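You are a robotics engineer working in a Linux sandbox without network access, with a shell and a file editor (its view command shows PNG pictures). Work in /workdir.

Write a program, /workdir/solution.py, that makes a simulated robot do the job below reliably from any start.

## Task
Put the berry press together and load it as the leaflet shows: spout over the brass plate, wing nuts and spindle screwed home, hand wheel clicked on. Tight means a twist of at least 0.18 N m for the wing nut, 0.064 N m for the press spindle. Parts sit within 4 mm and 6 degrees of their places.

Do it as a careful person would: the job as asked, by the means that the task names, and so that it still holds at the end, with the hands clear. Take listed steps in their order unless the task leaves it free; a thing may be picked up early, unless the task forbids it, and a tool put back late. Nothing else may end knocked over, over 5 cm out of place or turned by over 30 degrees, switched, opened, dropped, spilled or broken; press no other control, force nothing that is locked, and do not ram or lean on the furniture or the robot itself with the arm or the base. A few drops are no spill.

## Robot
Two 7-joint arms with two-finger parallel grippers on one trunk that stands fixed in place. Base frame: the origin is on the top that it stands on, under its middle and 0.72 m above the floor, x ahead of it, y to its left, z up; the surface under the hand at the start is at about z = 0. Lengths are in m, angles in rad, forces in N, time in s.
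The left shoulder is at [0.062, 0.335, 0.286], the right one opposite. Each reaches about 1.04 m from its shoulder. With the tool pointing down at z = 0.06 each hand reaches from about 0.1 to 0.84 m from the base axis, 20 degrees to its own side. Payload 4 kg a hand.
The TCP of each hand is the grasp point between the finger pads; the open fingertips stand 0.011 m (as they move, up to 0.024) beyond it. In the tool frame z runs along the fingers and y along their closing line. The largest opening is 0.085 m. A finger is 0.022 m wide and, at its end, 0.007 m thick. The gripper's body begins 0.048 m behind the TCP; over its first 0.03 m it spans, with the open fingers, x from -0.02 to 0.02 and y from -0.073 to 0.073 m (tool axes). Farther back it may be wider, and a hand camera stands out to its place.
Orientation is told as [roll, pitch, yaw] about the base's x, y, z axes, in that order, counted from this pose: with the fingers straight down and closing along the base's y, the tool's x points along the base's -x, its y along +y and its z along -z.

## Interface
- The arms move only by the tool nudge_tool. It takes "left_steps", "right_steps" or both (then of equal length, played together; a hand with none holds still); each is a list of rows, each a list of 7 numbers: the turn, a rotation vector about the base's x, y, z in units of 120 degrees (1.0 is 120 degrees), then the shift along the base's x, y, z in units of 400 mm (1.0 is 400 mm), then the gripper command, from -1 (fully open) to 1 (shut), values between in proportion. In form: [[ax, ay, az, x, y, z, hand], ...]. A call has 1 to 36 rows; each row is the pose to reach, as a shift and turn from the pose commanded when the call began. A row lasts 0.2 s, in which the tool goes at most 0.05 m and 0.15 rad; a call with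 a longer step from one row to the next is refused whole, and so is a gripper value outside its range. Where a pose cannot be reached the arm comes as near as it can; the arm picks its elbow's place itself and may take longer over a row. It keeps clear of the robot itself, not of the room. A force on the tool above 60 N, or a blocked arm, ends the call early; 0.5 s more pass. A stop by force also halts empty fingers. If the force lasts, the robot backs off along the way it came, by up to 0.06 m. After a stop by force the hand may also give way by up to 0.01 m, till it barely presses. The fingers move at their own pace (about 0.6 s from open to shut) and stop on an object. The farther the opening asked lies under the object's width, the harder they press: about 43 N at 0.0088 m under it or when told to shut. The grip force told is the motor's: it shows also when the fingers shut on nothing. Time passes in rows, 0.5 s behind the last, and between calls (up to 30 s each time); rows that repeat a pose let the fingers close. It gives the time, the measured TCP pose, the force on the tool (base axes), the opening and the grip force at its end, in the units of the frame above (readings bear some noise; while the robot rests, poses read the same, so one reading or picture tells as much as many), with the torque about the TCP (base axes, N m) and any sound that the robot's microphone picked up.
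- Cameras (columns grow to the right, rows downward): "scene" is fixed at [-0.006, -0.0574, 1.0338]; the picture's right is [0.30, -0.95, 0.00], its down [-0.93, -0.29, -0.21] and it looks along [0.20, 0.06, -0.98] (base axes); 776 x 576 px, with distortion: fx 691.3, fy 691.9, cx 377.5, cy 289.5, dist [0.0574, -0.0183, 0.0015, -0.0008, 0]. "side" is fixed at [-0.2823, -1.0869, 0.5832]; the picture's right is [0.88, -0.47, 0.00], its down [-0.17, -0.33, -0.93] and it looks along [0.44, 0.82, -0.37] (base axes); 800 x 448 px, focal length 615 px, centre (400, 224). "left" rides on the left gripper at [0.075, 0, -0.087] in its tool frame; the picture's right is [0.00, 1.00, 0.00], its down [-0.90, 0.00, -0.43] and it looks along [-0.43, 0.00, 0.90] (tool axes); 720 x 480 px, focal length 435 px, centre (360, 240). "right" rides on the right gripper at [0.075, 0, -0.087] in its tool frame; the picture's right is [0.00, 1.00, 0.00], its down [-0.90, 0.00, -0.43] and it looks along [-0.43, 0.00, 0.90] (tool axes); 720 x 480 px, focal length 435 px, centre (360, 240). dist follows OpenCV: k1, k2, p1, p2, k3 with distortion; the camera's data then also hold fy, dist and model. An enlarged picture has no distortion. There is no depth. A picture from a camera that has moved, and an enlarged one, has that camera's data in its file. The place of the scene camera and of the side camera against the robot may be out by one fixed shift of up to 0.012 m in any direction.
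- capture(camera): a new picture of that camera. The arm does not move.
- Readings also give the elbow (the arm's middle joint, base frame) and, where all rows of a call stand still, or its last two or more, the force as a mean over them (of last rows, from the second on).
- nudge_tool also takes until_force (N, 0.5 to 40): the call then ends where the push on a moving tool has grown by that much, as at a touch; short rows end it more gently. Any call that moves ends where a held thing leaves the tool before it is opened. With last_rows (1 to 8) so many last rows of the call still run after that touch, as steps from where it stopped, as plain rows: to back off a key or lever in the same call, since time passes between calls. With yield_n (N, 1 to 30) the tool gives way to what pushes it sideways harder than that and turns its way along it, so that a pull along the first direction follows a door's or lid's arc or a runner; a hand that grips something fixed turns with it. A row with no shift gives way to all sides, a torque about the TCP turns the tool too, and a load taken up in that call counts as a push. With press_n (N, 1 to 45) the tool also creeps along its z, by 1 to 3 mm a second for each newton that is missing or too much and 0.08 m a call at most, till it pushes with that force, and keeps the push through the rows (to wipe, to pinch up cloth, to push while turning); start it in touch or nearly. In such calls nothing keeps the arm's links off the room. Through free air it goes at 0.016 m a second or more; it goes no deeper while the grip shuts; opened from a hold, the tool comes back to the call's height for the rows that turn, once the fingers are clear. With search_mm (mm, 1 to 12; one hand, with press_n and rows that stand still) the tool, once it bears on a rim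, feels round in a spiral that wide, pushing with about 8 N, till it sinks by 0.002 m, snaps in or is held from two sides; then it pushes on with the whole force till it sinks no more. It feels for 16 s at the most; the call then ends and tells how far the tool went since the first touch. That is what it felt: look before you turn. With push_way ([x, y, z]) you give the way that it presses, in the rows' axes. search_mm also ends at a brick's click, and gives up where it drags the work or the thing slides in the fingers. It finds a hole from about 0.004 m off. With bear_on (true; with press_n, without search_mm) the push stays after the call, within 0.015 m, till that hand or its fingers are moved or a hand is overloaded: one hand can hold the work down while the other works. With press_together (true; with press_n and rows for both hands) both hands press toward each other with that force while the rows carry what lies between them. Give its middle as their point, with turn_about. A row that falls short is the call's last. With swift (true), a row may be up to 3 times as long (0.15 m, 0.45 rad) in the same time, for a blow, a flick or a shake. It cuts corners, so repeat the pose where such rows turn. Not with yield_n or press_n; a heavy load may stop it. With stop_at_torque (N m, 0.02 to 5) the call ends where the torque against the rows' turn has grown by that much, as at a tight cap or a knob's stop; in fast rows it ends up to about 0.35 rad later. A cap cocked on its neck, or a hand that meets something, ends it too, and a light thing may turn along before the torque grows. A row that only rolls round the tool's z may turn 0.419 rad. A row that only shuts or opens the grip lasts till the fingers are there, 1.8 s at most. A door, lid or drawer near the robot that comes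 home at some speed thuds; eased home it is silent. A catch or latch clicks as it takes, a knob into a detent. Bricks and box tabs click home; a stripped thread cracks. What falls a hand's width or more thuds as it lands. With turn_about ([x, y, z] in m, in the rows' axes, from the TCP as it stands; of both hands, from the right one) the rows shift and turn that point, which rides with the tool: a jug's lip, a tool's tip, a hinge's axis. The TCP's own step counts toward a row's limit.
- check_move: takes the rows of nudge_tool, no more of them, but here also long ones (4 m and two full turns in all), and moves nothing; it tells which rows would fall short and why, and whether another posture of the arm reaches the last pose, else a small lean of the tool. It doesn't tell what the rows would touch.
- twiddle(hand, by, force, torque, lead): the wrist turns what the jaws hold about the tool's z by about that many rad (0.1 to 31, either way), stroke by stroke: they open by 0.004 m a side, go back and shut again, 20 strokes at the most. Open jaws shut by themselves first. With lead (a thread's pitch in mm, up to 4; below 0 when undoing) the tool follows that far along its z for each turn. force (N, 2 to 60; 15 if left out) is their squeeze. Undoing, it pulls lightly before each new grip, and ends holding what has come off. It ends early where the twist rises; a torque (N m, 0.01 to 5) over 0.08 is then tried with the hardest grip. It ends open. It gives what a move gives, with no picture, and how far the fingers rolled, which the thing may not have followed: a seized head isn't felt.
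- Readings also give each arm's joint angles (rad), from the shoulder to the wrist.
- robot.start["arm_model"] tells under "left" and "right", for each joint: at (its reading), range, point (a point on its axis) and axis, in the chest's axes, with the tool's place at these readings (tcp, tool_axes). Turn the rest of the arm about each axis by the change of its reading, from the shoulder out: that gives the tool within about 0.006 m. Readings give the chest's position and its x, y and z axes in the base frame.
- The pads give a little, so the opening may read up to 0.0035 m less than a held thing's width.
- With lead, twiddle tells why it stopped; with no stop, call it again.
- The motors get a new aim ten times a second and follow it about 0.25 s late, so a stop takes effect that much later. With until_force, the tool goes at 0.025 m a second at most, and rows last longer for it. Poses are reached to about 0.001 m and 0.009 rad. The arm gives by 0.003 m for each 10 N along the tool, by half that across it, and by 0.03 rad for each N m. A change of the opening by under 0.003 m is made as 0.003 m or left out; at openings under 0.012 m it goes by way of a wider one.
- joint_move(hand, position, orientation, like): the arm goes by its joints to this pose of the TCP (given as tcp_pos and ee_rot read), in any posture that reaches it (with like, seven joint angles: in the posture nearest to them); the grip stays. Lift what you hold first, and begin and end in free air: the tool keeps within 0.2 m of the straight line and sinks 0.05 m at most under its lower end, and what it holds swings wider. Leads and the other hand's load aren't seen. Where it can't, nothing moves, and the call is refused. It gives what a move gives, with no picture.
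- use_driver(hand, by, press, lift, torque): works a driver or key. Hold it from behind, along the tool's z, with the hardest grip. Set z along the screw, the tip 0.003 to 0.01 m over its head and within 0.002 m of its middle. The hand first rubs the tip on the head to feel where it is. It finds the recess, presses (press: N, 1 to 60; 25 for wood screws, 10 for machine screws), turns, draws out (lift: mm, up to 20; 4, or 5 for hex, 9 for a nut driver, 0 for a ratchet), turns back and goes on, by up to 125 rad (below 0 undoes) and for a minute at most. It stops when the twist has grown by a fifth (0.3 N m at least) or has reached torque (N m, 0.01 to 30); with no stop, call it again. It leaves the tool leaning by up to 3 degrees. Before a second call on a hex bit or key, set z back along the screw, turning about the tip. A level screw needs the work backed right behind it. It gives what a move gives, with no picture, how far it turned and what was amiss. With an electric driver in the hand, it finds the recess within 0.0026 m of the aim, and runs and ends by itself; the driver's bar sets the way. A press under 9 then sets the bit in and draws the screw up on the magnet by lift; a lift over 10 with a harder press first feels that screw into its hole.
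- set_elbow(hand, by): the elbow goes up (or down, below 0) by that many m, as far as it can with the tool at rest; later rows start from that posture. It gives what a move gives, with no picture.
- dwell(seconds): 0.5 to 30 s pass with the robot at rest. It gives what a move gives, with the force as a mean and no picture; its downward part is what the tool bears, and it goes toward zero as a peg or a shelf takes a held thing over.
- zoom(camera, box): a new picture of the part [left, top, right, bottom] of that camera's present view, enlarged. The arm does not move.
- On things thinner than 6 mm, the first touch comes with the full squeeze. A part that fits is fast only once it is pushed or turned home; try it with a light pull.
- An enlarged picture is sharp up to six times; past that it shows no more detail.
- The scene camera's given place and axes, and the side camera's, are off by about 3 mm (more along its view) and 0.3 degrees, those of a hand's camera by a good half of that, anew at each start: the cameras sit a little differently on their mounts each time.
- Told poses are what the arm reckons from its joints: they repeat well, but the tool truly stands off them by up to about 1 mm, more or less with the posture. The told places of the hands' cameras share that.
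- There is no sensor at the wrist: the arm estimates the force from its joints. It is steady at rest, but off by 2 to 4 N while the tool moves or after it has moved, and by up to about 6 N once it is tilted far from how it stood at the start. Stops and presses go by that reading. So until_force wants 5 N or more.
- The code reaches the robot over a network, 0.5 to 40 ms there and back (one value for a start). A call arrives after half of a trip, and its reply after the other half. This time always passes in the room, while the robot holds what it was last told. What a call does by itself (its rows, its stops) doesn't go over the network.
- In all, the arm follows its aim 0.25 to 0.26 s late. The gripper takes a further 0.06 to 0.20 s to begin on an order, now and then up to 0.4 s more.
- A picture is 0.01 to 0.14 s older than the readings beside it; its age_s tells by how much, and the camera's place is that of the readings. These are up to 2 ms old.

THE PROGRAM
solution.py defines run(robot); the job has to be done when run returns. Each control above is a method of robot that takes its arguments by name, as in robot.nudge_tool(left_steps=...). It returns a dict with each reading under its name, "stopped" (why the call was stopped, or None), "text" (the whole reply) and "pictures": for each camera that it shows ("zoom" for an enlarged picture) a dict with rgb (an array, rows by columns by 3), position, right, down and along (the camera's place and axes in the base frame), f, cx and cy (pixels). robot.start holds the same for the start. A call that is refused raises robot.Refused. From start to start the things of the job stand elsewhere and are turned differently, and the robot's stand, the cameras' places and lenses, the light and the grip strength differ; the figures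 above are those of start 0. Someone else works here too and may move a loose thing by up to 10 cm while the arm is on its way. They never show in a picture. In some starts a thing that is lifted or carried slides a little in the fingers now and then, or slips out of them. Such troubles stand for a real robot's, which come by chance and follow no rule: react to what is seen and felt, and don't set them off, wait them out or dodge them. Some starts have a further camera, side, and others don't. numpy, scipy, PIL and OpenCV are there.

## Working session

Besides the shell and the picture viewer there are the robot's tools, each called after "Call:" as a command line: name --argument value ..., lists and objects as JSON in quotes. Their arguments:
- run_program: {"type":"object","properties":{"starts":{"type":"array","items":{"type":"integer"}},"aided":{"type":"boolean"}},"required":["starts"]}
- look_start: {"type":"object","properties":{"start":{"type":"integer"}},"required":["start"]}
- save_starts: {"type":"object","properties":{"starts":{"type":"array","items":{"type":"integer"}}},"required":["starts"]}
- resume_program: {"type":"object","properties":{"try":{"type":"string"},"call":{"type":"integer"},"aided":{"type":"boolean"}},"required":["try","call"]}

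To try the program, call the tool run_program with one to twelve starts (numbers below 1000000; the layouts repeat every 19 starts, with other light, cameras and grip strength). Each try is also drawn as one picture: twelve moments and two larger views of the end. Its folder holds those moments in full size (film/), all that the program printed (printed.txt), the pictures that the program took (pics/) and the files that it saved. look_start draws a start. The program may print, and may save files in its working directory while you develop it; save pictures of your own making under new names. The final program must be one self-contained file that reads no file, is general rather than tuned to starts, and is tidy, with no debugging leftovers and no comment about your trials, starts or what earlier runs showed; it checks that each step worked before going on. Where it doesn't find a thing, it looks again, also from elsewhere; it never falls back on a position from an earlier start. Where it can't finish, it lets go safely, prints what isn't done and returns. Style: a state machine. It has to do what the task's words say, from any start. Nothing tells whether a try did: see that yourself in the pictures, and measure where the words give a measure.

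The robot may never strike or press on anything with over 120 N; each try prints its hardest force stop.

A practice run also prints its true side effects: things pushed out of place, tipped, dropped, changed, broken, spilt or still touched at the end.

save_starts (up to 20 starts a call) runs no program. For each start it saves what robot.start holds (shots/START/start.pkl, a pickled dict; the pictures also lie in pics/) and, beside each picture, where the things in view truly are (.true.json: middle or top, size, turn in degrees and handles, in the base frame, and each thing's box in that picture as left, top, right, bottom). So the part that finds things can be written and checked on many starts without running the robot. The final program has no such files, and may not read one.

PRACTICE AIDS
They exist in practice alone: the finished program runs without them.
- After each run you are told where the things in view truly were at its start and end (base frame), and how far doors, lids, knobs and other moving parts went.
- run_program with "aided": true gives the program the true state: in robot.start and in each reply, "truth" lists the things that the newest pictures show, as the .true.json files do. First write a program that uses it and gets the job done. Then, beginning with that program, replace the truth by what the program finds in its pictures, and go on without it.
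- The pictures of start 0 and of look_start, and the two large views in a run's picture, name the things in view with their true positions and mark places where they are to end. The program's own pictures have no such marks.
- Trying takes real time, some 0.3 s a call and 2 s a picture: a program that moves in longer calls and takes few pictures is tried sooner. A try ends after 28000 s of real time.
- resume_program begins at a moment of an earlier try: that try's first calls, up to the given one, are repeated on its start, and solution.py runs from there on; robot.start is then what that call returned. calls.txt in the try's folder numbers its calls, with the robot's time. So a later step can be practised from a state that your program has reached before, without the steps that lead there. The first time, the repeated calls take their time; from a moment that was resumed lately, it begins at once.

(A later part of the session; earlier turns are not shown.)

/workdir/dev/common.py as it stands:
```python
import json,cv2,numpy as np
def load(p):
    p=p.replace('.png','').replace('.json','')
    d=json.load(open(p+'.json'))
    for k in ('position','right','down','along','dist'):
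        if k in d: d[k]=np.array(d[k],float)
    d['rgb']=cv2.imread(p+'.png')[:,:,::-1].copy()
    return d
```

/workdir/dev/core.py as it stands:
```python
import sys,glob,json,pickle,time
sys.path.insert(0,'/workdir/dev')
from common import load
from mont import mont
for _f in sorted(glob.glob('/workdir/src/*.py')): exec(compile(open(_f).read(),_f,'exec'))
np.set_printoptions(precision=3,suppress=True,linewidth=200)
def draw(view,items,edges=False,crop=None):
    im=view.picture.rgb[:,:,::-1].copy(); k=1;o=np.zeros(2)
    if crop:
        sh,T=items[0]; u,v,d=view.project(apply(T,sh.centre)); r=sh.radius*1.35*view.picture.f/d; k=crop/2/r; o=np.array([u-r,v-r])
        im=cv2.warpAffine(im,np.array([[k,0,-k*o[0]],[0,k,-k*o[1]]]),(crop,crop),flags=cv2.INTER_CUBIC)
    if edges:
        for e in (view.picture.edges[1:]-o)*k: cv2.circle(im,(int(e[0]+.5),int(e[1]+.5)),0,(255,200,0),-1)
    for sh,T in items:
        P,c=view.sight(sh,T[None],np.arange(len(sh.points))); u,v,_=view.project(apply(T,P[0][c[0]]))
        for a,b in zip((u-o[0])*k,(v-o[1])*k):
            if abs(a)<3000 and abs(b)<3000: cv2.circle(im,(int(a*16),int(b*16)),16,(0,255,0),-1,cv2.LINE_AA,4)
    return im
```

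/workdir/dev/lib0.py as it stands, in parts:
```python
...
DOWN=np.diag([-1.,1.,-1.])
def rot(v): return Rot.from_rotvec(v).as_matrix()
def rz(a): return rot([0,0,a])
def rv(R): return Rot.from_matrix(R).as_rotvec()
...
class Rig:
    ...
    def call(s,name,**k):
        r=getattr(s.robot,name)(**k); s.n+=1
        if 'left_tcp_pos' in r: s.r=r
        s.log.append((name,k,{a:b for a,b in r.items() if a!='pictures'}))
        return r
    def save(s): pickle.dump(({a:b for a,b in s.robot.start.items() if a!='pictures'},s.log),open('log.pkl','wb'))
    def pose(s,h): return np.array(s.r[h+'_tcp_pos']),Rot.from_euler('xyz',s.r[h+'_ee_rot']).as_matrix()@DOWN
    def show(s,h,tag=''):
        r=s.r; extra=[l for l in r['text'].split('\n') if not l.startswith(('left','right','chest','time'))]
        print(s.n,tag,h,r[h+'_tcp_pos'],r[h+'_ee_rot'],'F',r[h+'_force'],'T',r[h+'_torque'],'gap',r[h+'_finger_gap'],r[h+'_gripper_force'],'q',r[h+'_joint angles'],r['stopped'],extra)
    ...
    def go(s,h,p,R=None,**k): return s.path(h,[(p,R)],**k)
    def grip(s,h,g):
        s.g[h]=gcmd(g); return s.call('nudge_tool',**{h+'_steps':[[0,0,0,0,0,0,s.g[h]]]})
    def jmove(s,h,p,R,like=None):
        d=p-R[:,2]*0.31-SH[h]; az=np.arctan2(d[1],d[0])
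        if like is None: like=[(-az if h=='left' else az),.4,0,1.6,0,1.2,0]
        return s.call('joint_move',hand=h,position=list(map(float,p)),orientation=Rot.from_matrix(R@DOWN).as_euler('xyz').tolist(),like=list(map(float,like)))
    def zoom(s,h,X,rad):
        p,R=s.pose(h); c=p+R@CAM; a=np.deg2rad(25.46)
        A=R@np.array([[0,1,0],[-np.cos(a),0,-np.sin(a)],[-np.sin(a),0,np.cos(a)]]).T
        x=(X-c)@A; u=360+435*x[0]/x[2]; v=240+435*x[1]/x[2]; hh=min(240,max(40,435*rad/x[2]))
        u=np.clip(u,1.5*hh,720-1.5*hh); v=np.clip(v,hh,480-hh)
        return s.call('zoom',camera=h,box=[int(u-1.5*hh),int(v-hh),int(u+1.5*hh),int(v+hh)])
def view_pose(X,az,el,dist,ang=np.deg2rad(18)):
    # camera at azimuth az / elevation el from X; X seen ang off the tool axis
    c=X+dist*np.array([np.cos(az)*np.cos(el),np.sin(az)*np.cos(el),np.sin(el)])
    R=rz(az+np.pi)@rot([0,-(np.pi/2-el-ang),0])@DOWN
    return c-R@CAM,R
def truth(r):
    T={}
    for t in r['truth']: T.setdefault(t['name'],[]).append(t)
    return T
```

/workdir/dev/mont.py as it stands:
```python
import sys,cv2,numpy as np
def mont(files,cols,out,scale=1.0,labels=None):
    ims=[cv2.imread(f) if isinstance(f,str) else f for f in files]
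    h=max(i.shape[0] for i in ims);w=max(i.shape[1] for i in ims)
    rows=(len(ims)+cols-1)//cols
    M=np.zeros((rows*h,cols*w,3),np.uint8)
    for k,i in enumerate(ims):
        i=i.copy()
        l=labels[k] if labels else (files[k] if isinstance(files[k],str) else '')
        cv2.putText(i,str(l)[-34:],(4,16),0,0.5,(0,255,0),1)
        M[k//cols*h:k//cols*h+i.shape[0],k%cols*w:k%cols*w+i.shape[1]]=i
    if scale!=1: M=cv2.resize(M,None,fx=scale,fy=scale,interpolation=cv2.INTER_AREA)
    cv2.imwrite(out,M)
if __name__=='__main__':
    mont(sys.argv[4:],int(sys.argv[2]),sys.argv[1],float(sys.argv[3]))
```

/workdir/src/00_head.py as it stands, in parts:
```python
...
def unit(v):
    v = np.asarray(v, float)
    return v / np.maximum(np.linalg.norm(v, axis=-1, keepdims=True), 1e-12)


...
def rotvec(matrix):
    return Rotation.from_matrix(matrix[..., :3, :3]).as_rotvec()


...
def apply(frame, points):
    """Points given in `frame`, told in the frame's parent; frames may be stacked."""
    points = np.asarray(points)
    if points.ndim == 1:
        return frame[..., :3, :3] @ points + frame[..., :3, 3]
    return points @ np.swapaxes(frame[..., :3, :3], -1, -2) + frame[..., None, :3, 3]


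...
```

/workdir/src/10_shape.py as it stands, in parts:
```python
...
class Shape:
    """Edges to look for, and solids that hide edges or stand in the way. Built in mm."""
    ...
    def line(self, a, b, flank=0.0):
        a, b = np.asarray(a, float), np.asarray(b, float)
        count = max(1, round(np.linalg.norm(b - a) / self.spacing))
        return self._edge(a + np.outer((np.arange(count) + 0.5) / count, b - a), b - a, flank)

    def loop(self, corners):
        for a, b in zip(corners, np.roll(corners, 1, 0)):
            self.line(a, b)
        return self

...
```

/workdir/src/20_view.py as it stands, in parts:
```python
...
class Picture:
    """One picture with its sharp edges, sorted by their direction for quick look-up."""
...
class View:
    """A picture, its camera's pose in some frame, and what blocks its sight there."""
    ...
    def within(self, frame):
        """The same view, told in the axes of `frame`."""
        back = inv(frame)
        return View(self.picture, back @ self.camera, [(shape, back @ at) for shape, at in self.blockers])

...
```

View /workdir/view/a.png

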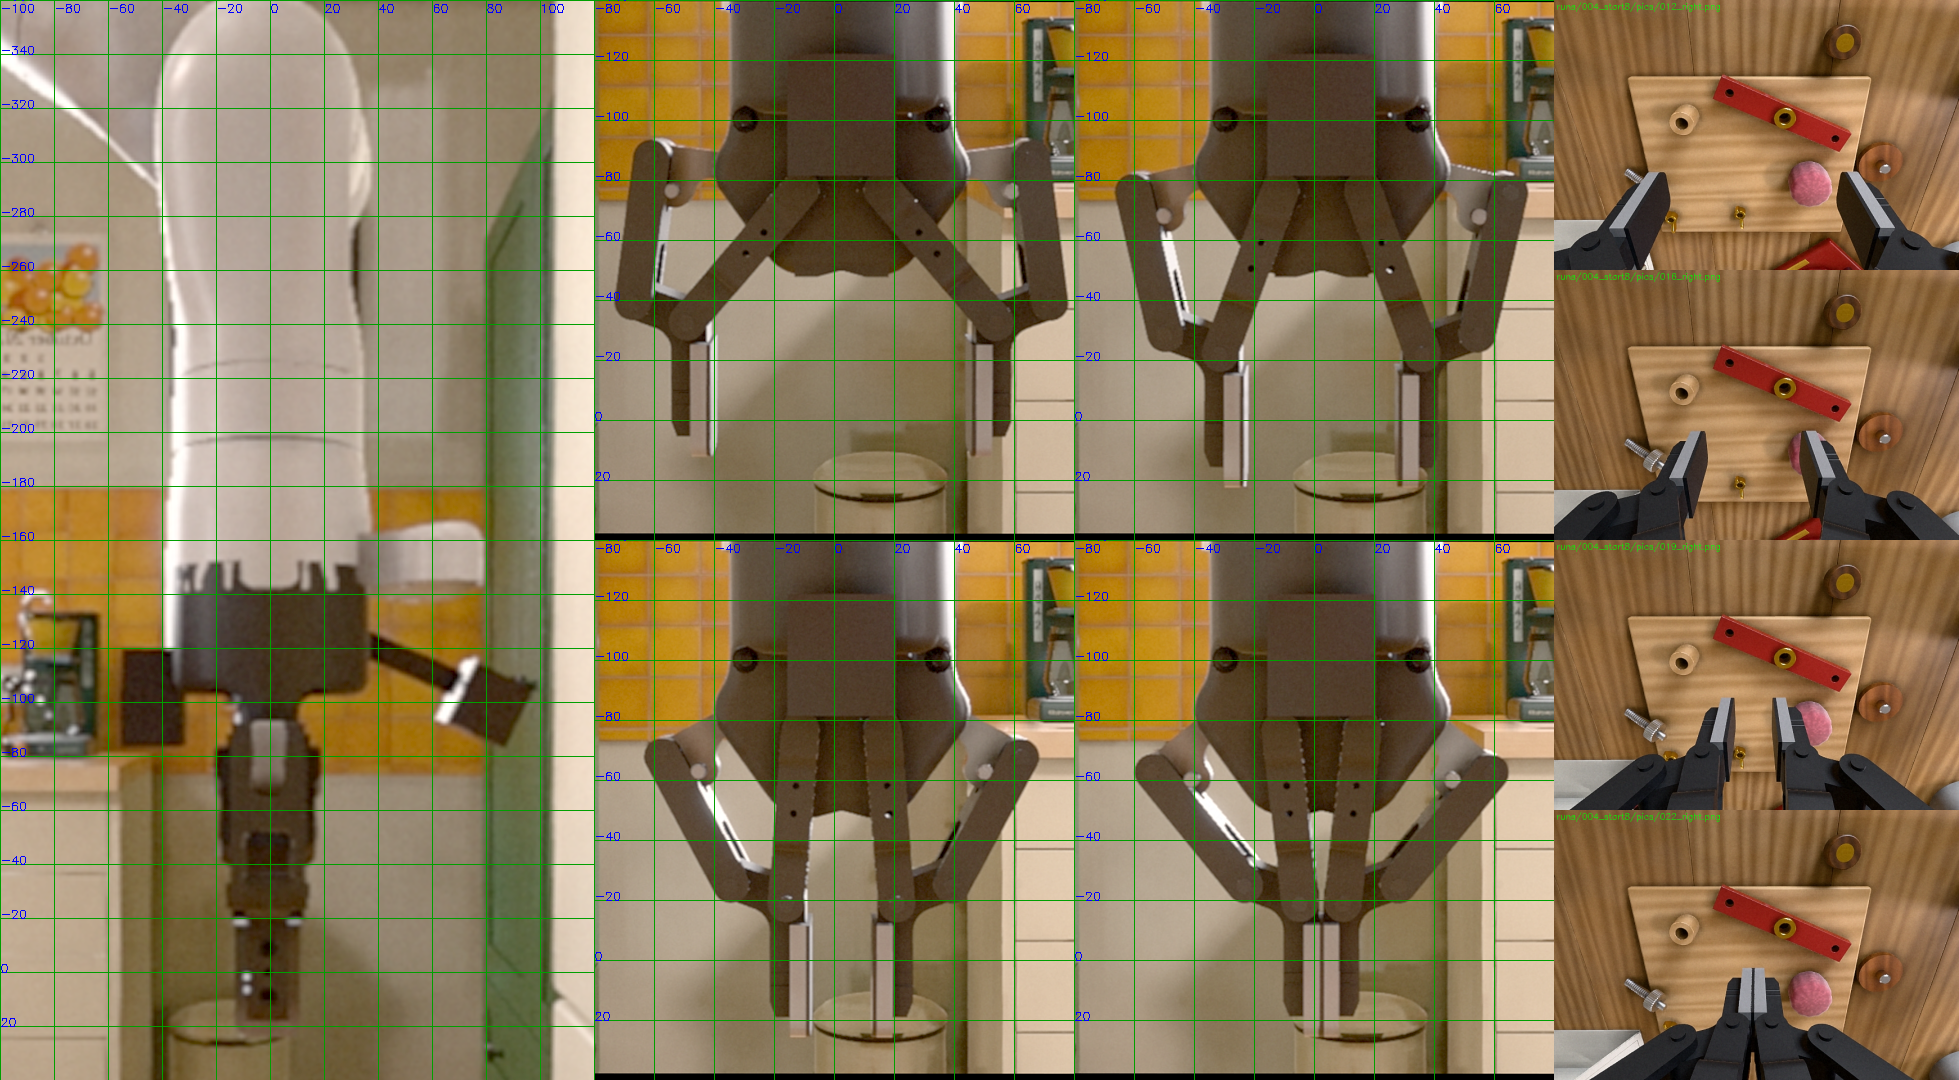

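View /workdir/runs/004_start8/film.png

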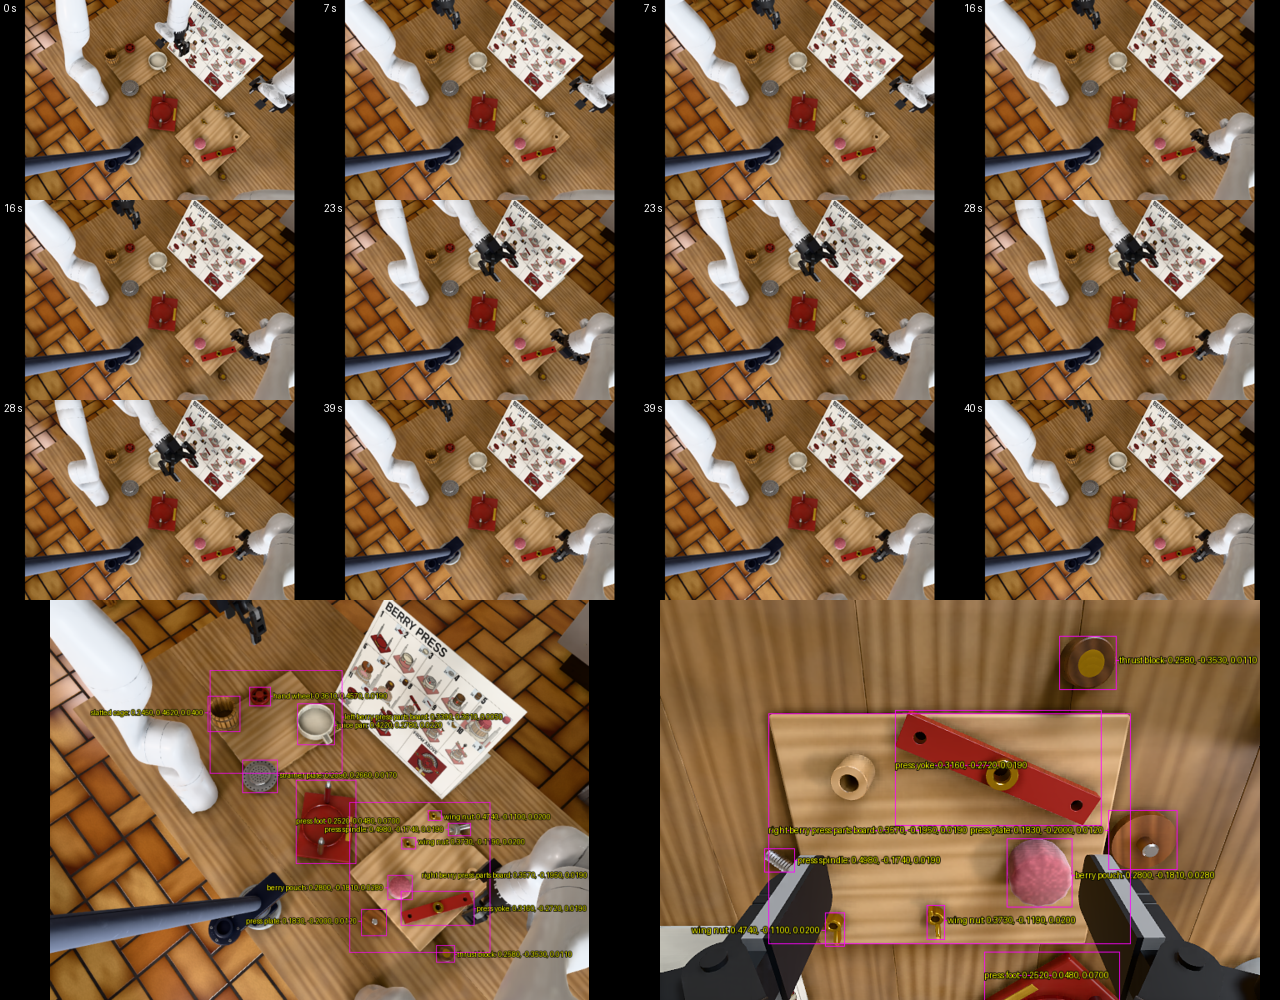

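```bash
cd /workdir; cat dev/lib0.py - > solution.py <<'E'
def run(robot):
    g=Rig(robot); T=truth(robot.start); d=np.deg2rad
    g.jmove('left',np.array([.35,.45,.3]),rz(np.pi)@DOWN); g.show('left')
    g.jmove('right',np.array([.35,-.45,.3]),rz(np.pi)@DOWN); g.show('right')
    X=np.array(T['press foot'][0]['centre']);X[2]=.04
    def slow(h,p,R,n=3):
        p0,R0=g.pose(h); p=np.array(p)
        for i in range(1,n+1): g.go(h,p0+(p-p0)*i/n,rot(rv(R@R0.T)*i/n)@R0)
        g.show(h)
    for h,s in (('right',1),('left',-1)):
        g.call('capture',camera=h)
        for az in (-120,-40,40,120):
            p,R=view_pose(X,s*d(60+az),d(72),.3,d(16))
            slow(h,p,R); g.call('dwell',seconds=.5);g.show(h); g.zoom(h,X,.11)
        r=g.call('check_move',**{h+'_steps':[[0,0,1,0,0,0,-1],[0,0,0,0,0,0,-1],[0,0,-1,0,0,0,-1],[0,0,0,2,0,0,-1]]}); r.pop('truth',0);print(r)
        slow(h,[.35,0,.25],rz(np.pi+s*1)@DOWN)
        slow(h,[.4,-.3*s,.2],rz(np.pi)@DOWN)
        slow(h,[.2,-.3*s,.15],rz(np.pi)@rot([0,-.4,0])@DOWN)
        slow(h,[.2,-.3*s,.11],rz(np.pi)@rot([0,-.4,0])@DOWN)
        slow(h,[.4,-.3*s,.25],rz(np.pi)@DOWN)
        slow(h,[.35,0,.3],rz(np.pi)@rot([-s*1.2,0,0])@DOWN)
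        slow(h,[.25,.3*s,.15],rz(np.pi)@rot([-s*.4,0,0])@DOWN)
        slow(h,[.35,0,.3],rz(np.pi)@DOWN)
        slow(h,[.35,-.45*s,.3],rz(np.pi)@DOWN)
        g.call('dwell',seconds=3);g.show(h)
        g.grip(h,.03); g.call('capture',camera=h); g.zoom(h,g.pose(h)[0]-[0,0,.01],.03)
    r=g.call('check_move',**{h+'_steps':[[0,0,.1,0,0,0,-1]]}); r.pop('truth',0);print(r)
    g.save()
E
```

```text
(no output)
```

Call:
run_program --starts '[8]' --aided true

```text
start 8: the program ran to its end; ended at 135 s after 109 calls; force stops 0; side effects: none; picture: runs/005_start8/film.png
truly, at the start (base frame, m): press foot middle [0.252, 0.048, 0.07], turned 42.0 degrees; juice pan middle [0.422, 0.278, 0.022], turned -11.0 degrees; strainer plate middle [0.209, 0.266, 0.017], turned -120.0 degrees; slatted cage middle [0.245, 0.462, 0.04], turned -139.0 degrees; berry pouch middle [0.28, -0.181, 0.028], turned -85.0 degrees; press plate middle [0.183, -0.2, 0.012], turned 102.0 degrees; thrust block middle [0.258, -0.353, 0.011], turned -23.0 degrees; press yoke middle [0.316, -0.272, 0.019], turned 156.0 degrees; wing nut middle [0.474, -0.11, 0.02], turned -76.0 degrees; wing nut middle [0.373, -0.119, 0.02], turned 102.0 degrees; press spindle middle [0.498, -0.174, 0.019], turned -27.0 degrees; hand wheel middle [0.361, 0.457, 0.019], turned -95.0 degrees; berry press leaflet middle [0.624, 0.119, 0.133], turned -90.0 degrees; right berry press parts board middle [0.357, -0.195, 0.019], turned -90.0 degrees; left berry press parts board middle [0.339, 0.361, 0.005], turned -93.0 degrees
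truly, at the end (base frame, m): press foot middle [0.252, 0.048, 0.07], turned 42.0 degrees; juice pan middle [0.422, 0.278, 0.022], turned -11.0 degrees; strainer plate middle [0.209, 0.266, 0.017], turned -120.0 degrees; slatted cage middle [0.245, 0.462, 0.04], turned -139.0 degrees; berry pouch middle [0.28, -0.181, 0.028], turned -85.0 degrees; press plate middle [0.183, -0.2, 0.012], turned 102.0 degrees; thrust block middle [0.258, -0.353, 0.011], turned -23.0 degrees; press yoke middle [0.316, -0.272, 0.019], turned 156.0 degrees; wing nut middle [0.474, -0.11, 0.02], turned -76.0 degrees; wing nut middle [0.373, -0.119, 0.02], turned 102.0 degrees; press spindle middle [0.498, -0.174, 0.019], turned -27.0 degrees; hand wheel middle [0.361, 0.457, 0.019], turned -95.0 degrees; left berry press parts board middle [0.339, 0.361, 0.005], turned -93.0 degrees; right berry press parts board middle [0.357, -0.195, 0.019], turned -90.0 degrees
, -2.2] T [0.44, 0.08, 0.0] gap 0.0851 0.0 q [-0.002, 0.66, -1.628, 1.925, 0.714, 1.337, 1.302] None []
75  left [0.237, 0.0485, 0.2412] [0.002, -0.032, -0.002] F [0.9, -1.5, -1.9] T [0.44, 0.08, -0.01] gap 0.0851 0.1 q [0.0, 0.658, -1.627, 1.925, 0.712, 1.337, 1.3] None []
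{'stopped': None, 'text': 'left hand would fall short: row 4 (row 4: joint 6, 7 at its end (1 is at the shoulder); short by 0.562 m and 1.449 rad; no clear posture reaches the last pose from here)', 'left hand would fall short': 'row 4 (row 4: joint 6, 7 at its end (1 is at the shoulder); short by 0.562 m and 1.449 rad; no clear posture reaches the last pose from here)', 'pictures': {}}
80  left [0.349, -0.0, 0.2497] [-0.002, 0.002, 2.14] F [-1.1, -0.7, -0.3] T [0.34, -0.13, 0.0] gap 0.0851 0.1 q [0.265, 0.511, -0.901, 1.583, 0.417, 1.251, -0.236] None []
83  left [0.4003, 0.3003, 0.1997] [0.0, -0.004, -3.14] F [0.9, -1.7, -0.4] T [0.32, 0.02, -0.11] gap 0.0851 0.0 q [-0.417, 0.274, -0.616, 1.977, 0.192, 0.951, -0.297] None []
86  left [0.1997, 0.3003, 0.15] [-0.001, -0.4, 3.141] F [1.5, 0.4, -1.1] T [0.02, 0.19, 0.09] gap 0.0851 0.0 q [-0.428, 0.276, -0.644, 2.328, 0.094, 0.986, -0.297] None []
89  left [0.1997, 0.2992, 0.1099] [0.004, -0.398, 3.14] F [1.4, -1.4, 0.8] T [0.37, 0.07, -0.2] gap 0.0851 0.1 q [-0.38, 0.41, -0.621, 2.386, 0.187, 0.82, -0.401] None []
92  left [0.3996, 0.2997, 0.2499] [0.0, -0.006, 3.14] F [-1.7, -2.2, -0.1] T [0.27, -0.17, -0.21] gap 0.0851 0.1 q [-0.45, 0.197, -0.63, 1.876, 0.129, 1.112, -0.225] None []
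95  left [0.3501, -0.0003, 0.2997] [1.201, -0.002, -3.14] F [1.4, 1.8, -0.3] T [-0.12, 0.15, -0.18] gap 0.0851 0.0 q [-0.702, 0.674, -1.211, 2.265, -1.297, 0.52, 0.869] None []
98  left [0.2488, -0.301, 0.1492] [0.398, 0.002, 3.14] F [0.1, 0.5, 2.1] T [0.12, -0.07, -0.02] gap 0.0851 0.0 q [1.342, 0.726, 0.223, 1.414, -0.466, 0.686, -0.883] None []
101  left [0.3505, 0.0003, 0.3002] [0.002, 0.001, 3.14] F [0.8, -1.7, -2.5] T [0.28, 0.0, -0.01] gap 0.0851 0.0 q [1.143, 0.33, 0.419, 1.501, -0.136, 1.335, -0.712] None []
104  left [0.3492, 0.4505, 0.2996] [0.002, -0.002, -3.136] F [-1.0, -2.8, -0.2] T [0.6, -0.16, -0.15] gap 0.0851 0.0 q [0.464, 0.023, 0.897, 1.871, -0.019, 1.258, 0.435] None []
105  left [0.3496, 0.4496, 0.2998] [-0.001, 0.0, -3.138] F [0.0, -2.6, 0.0] T [0.56, 0.01, -0.06] gap 0.0851 0.1 q [0.469, 0.019, 0.894, 1.873, -0.014, 1.257, 0.424] None []
{'stopped': None, 'text': 'every row is in reach', 'every row is in reach': '', 'pictures': {}}
```

```bash
cd /workdir; cat > dev/t.py <<'E'
from core import *
st,log=pickle.load(open('runs/005_start8/log.pkl','rb'))
DOWN=np.diag([-1.,1,-1])
def fk(m,q):
    T=np.eye(4);P=[];A=[]
    for i in range(7):
        p=np.array(m['point'][i])+[0,0,.286];a=unit(m['axis'][i]);P.append(apply(T,p));A.append(T[:3,:3]@a)
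        R=rot(a*(q[i]-m['at'][i]));T=T@pose(p-R@p,R)
    return T@pose(np.array(m['tcp'])+[0,0,.286],np.array(m['tool_axes']).T),np.array(P),np.array(A)
prev=st
for name,k,r in log:
    if name=='nudge_tool':
        h='left' if 'left_steps' in k else 'right';m=st['arm_model'][h]
        q=np.array(prev[h+'_joint angles']);T0=fk(m,q)[0]
        for row in np.array(k[h+'_steps']):
            G=pose(T0[:3,3]+row[3:6]*.4,rot(row[:3]*120*DEG)@T0[:3,:3])
            for it in range(5):
                T,P,A=fk(m,q);J=np.vstack([np.cross(A,T[:3,3]-P).T,A.T]);e=np.r_[G[:3,3]-T[:3,3],rotvec(G[:3,:3]@T[:3,:3].T)]
                q=q+J.T@np.linalg.solve(J@J.T+1e-5*np.eye(6),e)
        q1=np.array(r[h+'_joint angles']);T,P,A=fk(m,q1)
        M=pose(r[h+'_tcp_pos'],Rotation.from_euler('xyz',r[h+'_ee_rot']).as_matrix()@DOWN)
        if h=='right':print(h,q1.round(2),(q1-q)[[0,2,4]].round(2),((T[:3,3]-M[:3,3])/MM).round(0),r[h+'_elbow'][2])
    if 'left_tcp_pos' in r: prev=r
for h in HANDS:
    T,P,A=fk(st['arm_model'][h],np.zeros(7));print(T,P,A)
print([k for k in log[2][2]], [k for k in log[7][2]],log[7][0])
E
python3 dev/t.py; grep -n "fall short" runs/005_start8/printed.txt | head -1 | cut -c1-400
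```

```text
right [-0.48 -0.06 -0.58  2.   -0.04  1.2  -0.44] [0.02 0.02 0.  ] [-0.  0. -0.] 0.706
right [-0.    0.1  -0.76  1.94  0.05  1.12 -1.47] [ 0.14  0.16 -0.03] [-0.  0.  0.] 0.7049
right [ 0.6   0.37 -0.6   1.7   0.19  1.12 -2.3 ] [ 0.08  0.13 -0.07] [-0.  0.  1.] 0.68
right [ 0.56  0.42 -0.69  1.66  0.24  1.16 -1.9 ] [ 0.01  0.02 -0.01] [-0. -1. -0.] 0.6719
right [ 0.49  0.48 -0.83  1.62  0.33  1.21 -1.49] [-0.02 -0.03  0.01] [-1.  0.  0.] 0.6609
right [ 0.46  0.54 -0.94  1.59  0.43  1.26 -1.13] [-0.01 -0.01  0.  ] [-1. -0.  0.] 0.649
right [ 0.44  0.59 -1.04  1.58  0.5   1.3  -0.74] [ 0.    0.02 -0.01] [ 0. -0.  0.] 0.6389
right [ 0.43  0.65 -1.15  1.58  0.6   1.35 -0.39] [-0. -0.  0.] [ 0. -0.  0.] 0.6253
right [ 0.42  0.72 -1.28  1.58  0.7   1.41 -0.02] [-0.   -0.01  0.01] [ 0. -0.  0.] 0.6081
right [ 0.39  0.77 -1.4   1.61  0.78  1.46  0.35] [ 0. -0.  0.] [ 0. -1. -0.] 0.5919
right [ 0.36  0.83 -1.52  1.64  0.86  1.51  0.73] [ 0. -0. -0.] [-0. -0.  1.] 0.5729
right [ 0.34  0.9  -1.63  1.68  0.93  1.56  1.1 ] [-0.  0.  0.] [ 0. -0.  0.] 0.551
right [ 0.25  0.8  -1.49  1.65  0.82  1.48  0.6 ] [ 0.01  0.01 -0.01] [-0. -0. -0.] 0.583
right [ 0.19  0.7  -1.33  1.61  0.7   1.4   0.1 ] [ 0.01  0.01 -0.  ] [-0. -1. -0.] 0.612
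right [ 0.15  0.63 -1.17  1.58  0.59  1.33 -0.4 ] [-0.   -0.01  0.01] [-0.  0. -0.] 0.629
right [-0.16  0.5  -1.17  1.79  0.5   1.18 -0.49] [-0.  0. -0.] [ 1. -0.  0.] 0.6569
right [-0.47  0.42 -1.14  1.92  0.44  1.08 -0.52] [ 0. -0. -0.] [-1.  0.  0.] 0.6719
right [-0.72  0.4  -1.06  1.98  0.41  1.   -0.52] [-0.01 -0.   -0.  ] [-0.  0. -0.] 0.676
right [-0.75  0.38 -1.09  2.08  0.35  1.04 -0.53] [ 0.01 -0.    0.01] [-1.  0.  0.] 0.6779
right [-0.76  0.39 -1.08  2.2   0.29  1.04 -0.51] [ 0.    0.02 -0.01] [0. 1. 0.] 0.6779
right [-0.74  0.42 -1.08  2.32  0.27  1.03 -0.57] [-0.   -0.01  0.01] [-1.  0. -0.] 0.6719
right [-0.69  0.46 -1.04  2.34  0.3   0.98 -0.61] [ 0.01  0.01 -0.  ] [0. 1. 0.] 0.6649
right [-0.65  0.5  -1.    2.36  0.34  0.93 -0.64] [0.   0.01 0.  ] [-1. -1.  0.] 0.658
right [-0.62  0.53 -0.96  2.38  0.38  0.88 -0.66] [-0.  0. -0.] [0. 0. 0.] 0.6511
right [-0.74  0.41 -1.07  2.21  0.32  1.01 -0.55] [-0.   -0.01  0.01] [0. 0. 0.] 0.6752
right [-0.81  0.35 -1.12  2.04  0.3   1.1  -0.46] [-0.01 -0.01 -0.  ] [-0.  1.  0.] 0.683
right [-0.78  0.32 -1.11  1.87  0.31  1.15 -0.44] [ 0.02  0.02 -0.01] [0. 1. 0.] 0.6869
right [-1.    0.37 -1.33  1.94 -0.02  0.99 -0.29] [-0.01 -0.02  0.02] [ 1. -0.  0.] 0.68
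right [-1.    0.6  -1.48  2.09 -0.22  0.68 -0.21] [-0.   -0.01  0.01] [0. 0. 1.] 0.6371
right [-0.76  1.01 -1.56  2.26 -0.32  0.15 -0.06] [0. 0. 0.] [ 0. -0.  0.] 0.5159
right [-0.26  0.69 -1.28  2.17 -0.46  0.03 -0.23] [ 0. -0.  0.] [0. 0. 1.] 0.614
right [ 0.57  0.52 -0.58  1.89 -0.28  0.23 -0.75] [-0.08 -0.12  0.24] [-0.  0.  1.] 0.6509
right [ 1.16  0.73 -0.1   1.4  -0.11  0.64 -1.13] [-0.01 -0.01  0.02] [ 0.  0. -0.] 0.6011
right [ 1.04  0.56 -0.09  1.49 -0.1   0.85 -1.06] [-0.01 -0.   -0.01] [-0.  0.  0.] 0.6432
right [ 0.95  0.42 -0.06  1.52 -0.05  1.09 -0.97] [0.   0.   0.01] [0. 0. 0.] 0.6698
right [ 0.84  0.33 -0.02  1.48  0.    1.34 -0.85] [-0. -0.  0.] [0. 0. 0.] 0.6839
right [ 0.61  0.1   0.06  1.78 -0.    1.27 -0.55] [-0.   -0.01  0.  ] [ 0. -0.  0.] 0.7039
right [ 0.35 -0.03  0.26  1.91  0.    1.26 -0.1 ] [-0.02 -0.01 -0.01] [ 0. -0.  0.] 0.7071
right [ 0.09  0.02  0.51  1.86 -0.01  1.26  0.42] [-0.01 -0.02  0.  ] [-0.  0.  0.] 0.7061
right [ 0.1   0.02  0.5   1.87 -0.01  1.25  0.41] [-0.  0. -0.] [0. 1. 0.] 0.7061
[[-1.    -0.    -0.     0.06 ]
 [ 0.    -1.     0.     0.329]
 [-0.     0.     1.     1.331]
 [ 0.     0.     0.     1.   ]] [[0.06  0.33  0.158]
 [0.06  0.335 0.286]
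 [0.06  0.342 0.496]
 [0.06  0.335 0.707]
 [0.06  0.329 0.915]
 [0.06  0.329 1.021]
 [0.06  0.329 1.189]] [[ 0.  0. -1.]
 [ 0.  1.  0.]
 [-0. -0.  1.]
 [ 0.  1. -0.]
 [-0.  0.  1.]
 [ 0.  1. -0.]
 [-0.  0.  1.]]
[[-1.    -0.     0.     0.06 ]
 [ 0.    -1.    -0.    -0.329]
 [ 0.    -0.     1.     1.331]
 [ 0.     0.     0.     1.   ]] [[ 0.06  -0.33   0.158]
 [ 0.06  -0.335  0.286]
 [ 0.06  -0.342  0.496]
 [ 0.06  -0.335  0.707]
 [ 0.06  -0.329  0.915]
 [ 0.06  -0.329  1.021]
 [ 0.06  -0.329  1.189]] [[ 0.  0.  1.]
 [-0.  1.  0.]
 [-0.  0. -1.]
 [-0.  1.  0.]
 [-0.  0. -1.]
 [-0.  1.  0.]
 [-0.  0. -1.]]
['stopped', 'text', 'taken', 'truth'] ['stopped', 'text', '1.49 times; it has an f, cx and cy of its own', 'truth'] zoom
11:{'stopped': None, 'text': 'right hand would fall short: row 4 (row 4: joint 4 at its end (1 is at the shoulder); short by 0.402 m and 1.03 rad; no clear posture reaches the last pose from here)', 'right hand would fall short': 'row 4 (row 4: joint 4 at its end (1 is at the shoulder); short by 0.402 m and 1.03 rad; no clear posture reaches the last pose from here)', 'pictures': {}}
```

```bash
cd /workdir; cat > dev/t.py <<'E'
from core import *
DOWN=np.diag([-1.,1,-1])
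def tip(g): return 11+np.sqrt(57.5**2-(g/2-5.5)**2)-44
def pads(gap,p):
    s=Shape(1.);t=tip(gap)+p['t'];g=gap/2
    for sg in(-1,1):
        s.box((-11,11),(sg*g,sg*(g+7.5)),(t-37.5,t))
        s.loop([(p['x'],sg*(g+p['a']),t),(p['x'],sg*(g+p['b']),t),(p['x'],sg*(g+p['b']),t-p['l']),(p['x'],sg*(g+p['a']),t-p['l'])])
        s.line((9,sg*g,t-p['c']),(-9,sg*g,t-p['c'])).line((-p['d'],sg*g,t-2),(-p['d'],sg*g,t-35))
    return s
p=dict(t=0,x=11,a=1.2,b=7.5,l=37.5,c=0,d=11)
a=25.46*DEG;NOM=pose([.075,0,-.087],np.array([[0,1,0],[-np.cos(a),0,-np.sin(a)],[-np.sin(a),0,np.cos(a)]]).T)
ims=[];O=[]
for s in range(20):
    d=pickle.load(open(f'shots/{s}/start.pkl','rb'))
    for h in HANDS:
        pic=Picture(d['pictures'][h]);T=pose(d[h+'_tcp_pos'],Rotation.from_euler('xyz',d[h+'_ee_rot']).as_matrix()@DOWN)
        v=View(pic,pic.told).within(T);sh=pads(d[h+'_finger_gap']/MM,p)
        H=pose(np.random.default_rng(0).normal(0,.002,(30,3)))
        H,sc=fit(sh,H,[v],[3,2,1.5,1,1,.5,.5,.3],free=(0,0,0,1,1,1));H0=H[sc.argmax()]
        H,sc2=fit(sh,H0[None],[v],[.5,.5,.3,.3,.3,.2,.2,.2,.2,.2]);H=H[0]
        M=inv(NOM)@inv(H)@v.camera;Mt=inv(NOM)@v.camera
        O.append(np.r_[H[:3,3]/MM,rotvec(H)/DEG,M[:3,3]/MM,rotvec(M)/DEG,Mt[:3,3]/MM,rotvec(Mt)/DEG,sc.max(),sc2])
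        if s in(8,12): ims.append(draw(v,[(sh,H)],edges=True)[280:]);print(s,h,O[-1].round(2))
print(np.mean(O,0).round(2));print(np.std(O,0).round(2));print(np.min(O,0).round(2))
mont([cv2.resize(i,None,fx=2,fy=2,interpolation=cv2.INTER_CUBIC) for i in ims[:2]],1,'view/a.png')
E
python3 dev/t.py; ls runs/005_start8/pics/*.png | xargs -n1 basename | tr '\n' ' '; F=(runs/005_start8/pics/*zoom.png); python3 dev/mont.py view/b.png 2 1 ${F[4]} ${F[9]}
```

```text
8 left [ 0.34  0.12  0.32  0.14 -0.05 -0.02 -0.97  0.44 -1.33  0.08  0.14  0.06 -0.65 -0.11 -1.16  0.02  0.02 -0.01  0.59  0.6 ]
8 right [-1.28 -1.83  1.15  0.18  0.2   0.21  0.84 -0.3  -1.45 -0.2   0.31 -0.08 -0.45  0.76  0.03 -0.    0.06  0.03  0.55  0.56]
12 left [-1.21 -0.05 -0.27  0.17 -0.16  0.12  0.54 -0.2  -0.68  0.17  0.15 -0.09  0.9   0.71 -0.33  0.01 -0.05 -0.05  0.58  0.59]
12 right [ 0.7   0.61  1.16 -0.06  0.05  0.03 -0.47  0.66 -1.62  0.03 -0.08 -0.06  0.1  -0.37 -0.9   0.08 -0.05 -0.01  0.59  0.6 ]
[ 0.42  0.26 -0.48  0.03 -0.02 -0.   -0.3   0.38  0.04  0.01  0.02  0.01  0.    0.17 -0.57 -0.01 -0.01 -0.01  0.58  0.6 ]
[1.54 1.27 1.95 0.16 0.17 0.16 0.95 0.98 2.08 0.16 0.19 0.12 0.67 0.63 0.38 0.06 0.05 0.05 0.02 0.03]
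[-3.34 -3.29 -4.22 -0.37 -0.32 -0.46 -2.04 -2.35 -5.93 -0.34 -0.43 -0.25 -0.95 -1.05 -1.25 -0.14 -0.09 -0.13  0.53  0.54]
000_left.png 000_right.png 000_scene.png 000_side.png 005_right.png 011_zoom.png 017_zoom.png 023_zoom.png 029_zoom.png 067_right.png 068_zoom.png 069_left.png 075_zoom.png 081_zoom.png 087_zoom.png 093_zoom.png 130_left.png 131_zoom.png 
```

View /workdir/view/a.png

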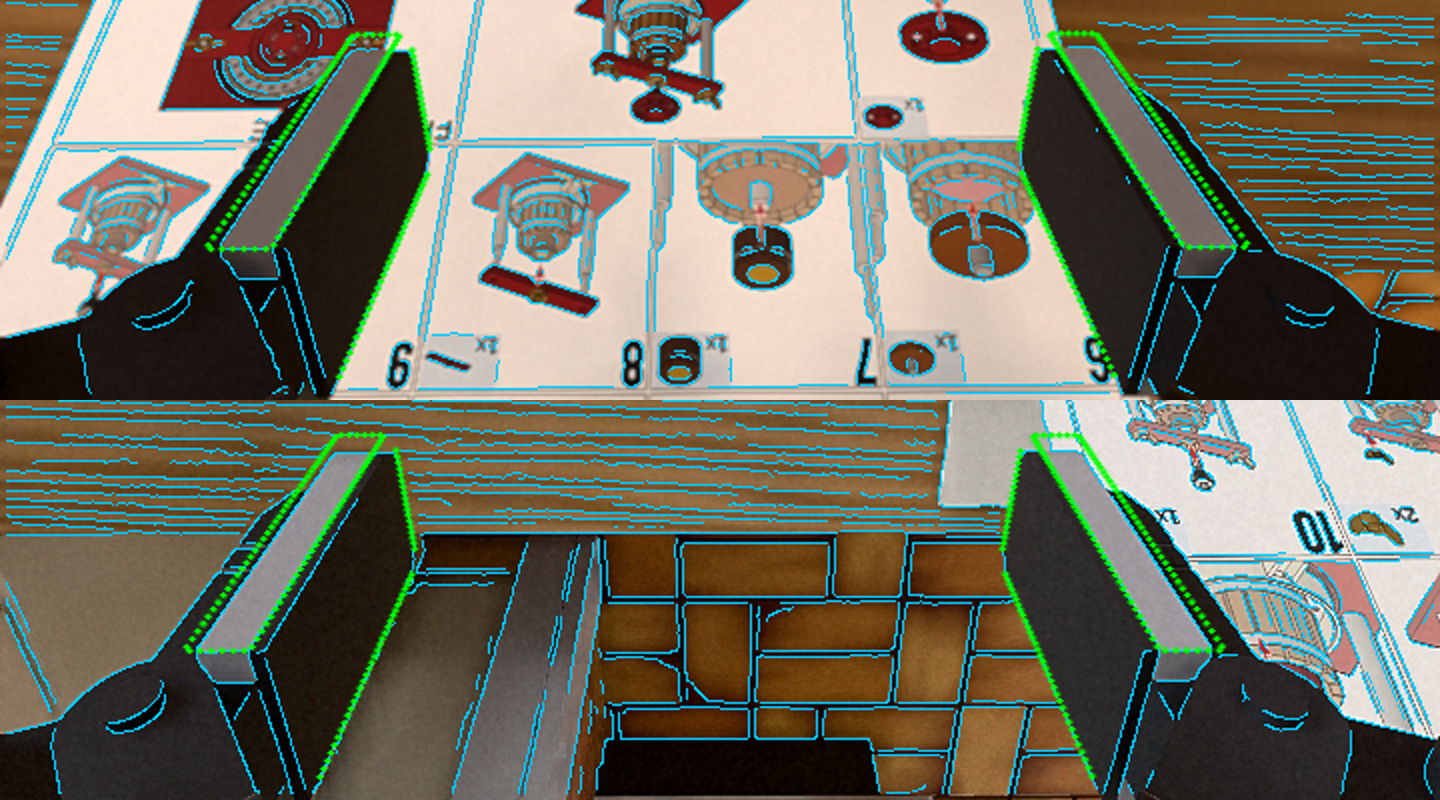

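View /workdir/view/b.png

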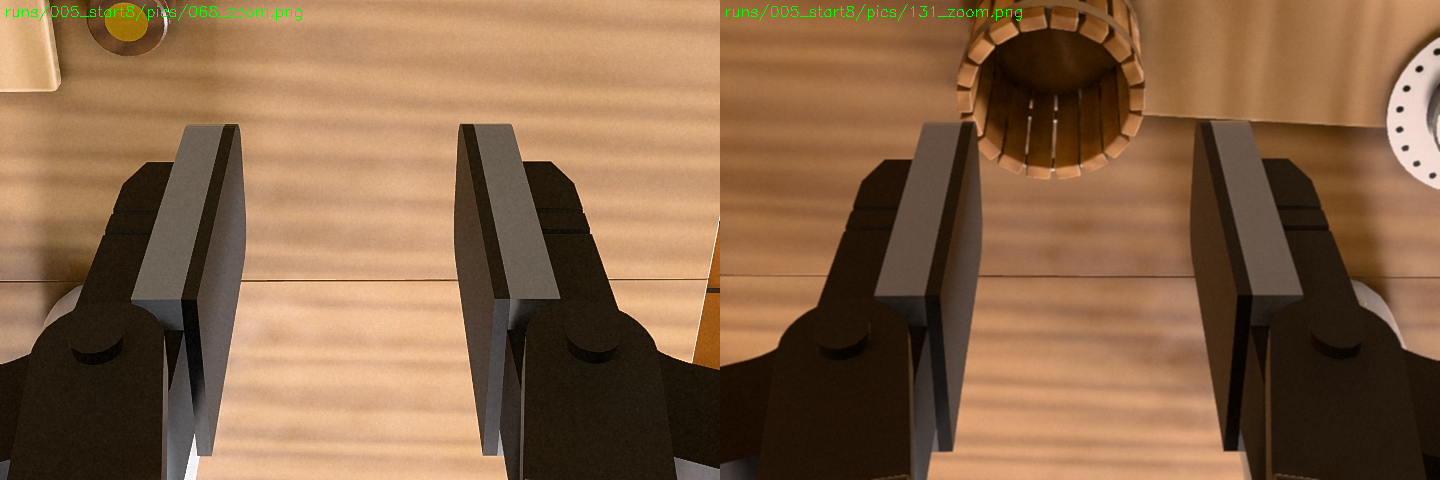

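```bash
cd /workdir; cat > dev/t2.py <<'E'
from core import *
DOWN=np.diag([-1.,1,-1])
a=25.46*DEG;NOM=pose([.075,0,-.087],np.array([[0,1,0],[-np.cos(a),0,-np.sin(a)],[-np.sin(a),0,np.cos(a)]]).T)
def runpics(run):
    st,log=pickle.load(open(f'{run}/log.pkl','rb'));F=[f for f in sorted(glob.glob(f'{run}/pics/*.png')) if '/000_' not in f];prev=st;out=[]
    for name,k,r in log:
        if name in('zoom','capture'):
            h=k['camera'];f=F.pop(0)
            if h in HANDS: out.append((h,f,pose(prev[h+'_tcp_pos'],Rotation.from_euler('xyz',prev[h+'_ee_rot']).as_matrix()@DOWN),prev[h+'_finger_gap']))
        if 'left_tcp_pos' in r: prev=r
    return out
if __name__=='__main__':
  for h,f,T,gap in runpics('runs/005_start8'):
    d=load(f);M=inv(NOM)@inv(T)@pose(d['position'],np.column_stack([d['right'],d['down'],d['along']]));print(h,f[-12:],(M[:3,3]/MM).round(2),(rotvec(M)/DEG).round(2),d['f'],d['cx'],d['cy'])
E
python3 dev/t2.py; python3 -c "
import pickle
st,log=pickle.load(open('runs/005_start8/log.pkl','rb'))
print([k['box'] for n,k,r in log if n=='zoom'])"
```

```text
right 05_right.png [ 0.21 -0.74 -1.24] [-0.06 -0.05  0.07] 435.0 360.0 240.0
right 011_zoom.png [-0.58 -0.78 -0.85] [-0.07 -0.01  0.01] 647.1 361.5 348.6
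right 017_zoom.png [ 0.62 -0.44 -0.84] [-0.02 -0.06  0.01] 646.4 360.0 346.3
right 023_zoom.png [ 0.88  0.73 -0.16] [-0.01  0.    0.03] 644.4 360.7 348.1
right 029_zoom.png [-0.33  1.11  0.1 ] [0.01 0.01 0.06] 644.4 359.3 346.7
right 67_right.png [-0.05 -1.07 -0.7 ] [-0.05 -0.04 -0.04] 435.0 360.0 240.0
right 068_zoom.png [-0.05 -1.07 -0.7 ] [-0.05 -0.04 -0.04] 957.8 361.1 33.0
left 069_left.png [ 0.71  1.24 -0.29] [-0.01 -0.03  0.04] 435.0 360.0 240.0
left 075_zoom.png [-0.59  0.84 -0.1 ] [-0.08 -0.03  0.02] 646.4 361.5 346.3
left 081_zoom.png [ 0.96  0.66 -0.31] [-0.04 -0.01 -0.06] 646.4 361.5 349.2
left 087_zoom.png [ 0.75 -0.54 -0.99] [-0.06  0.01  0.05] 648.4 362.2 344.3
left 093_zoom.png [-0.58 -0.55 -0.79] [-0.02 -0.01 -0.04] 646.4 363.0 346.3
left 130_left.png [ 0.38  1.02 -0.51] [-0.07 -0.04  0.01] 435.0 360.0 240.0
left 131_zoom.png [ 0.38  1.02 -0.51] [-0.07 -0.04  0.01] 957.8 361.1 33.0
[[117, 6, 601, 328], [118, 7, 602, 330], [117, 5, 602, 329], [118, 6, 603, 330], [196, 225, 523, 443], [117, 7, 601, 330], [117, 5, 601, 328], [117, 9, 600, 331], [116, 7, 600, 330], [196, 225, 523, 443]]
```

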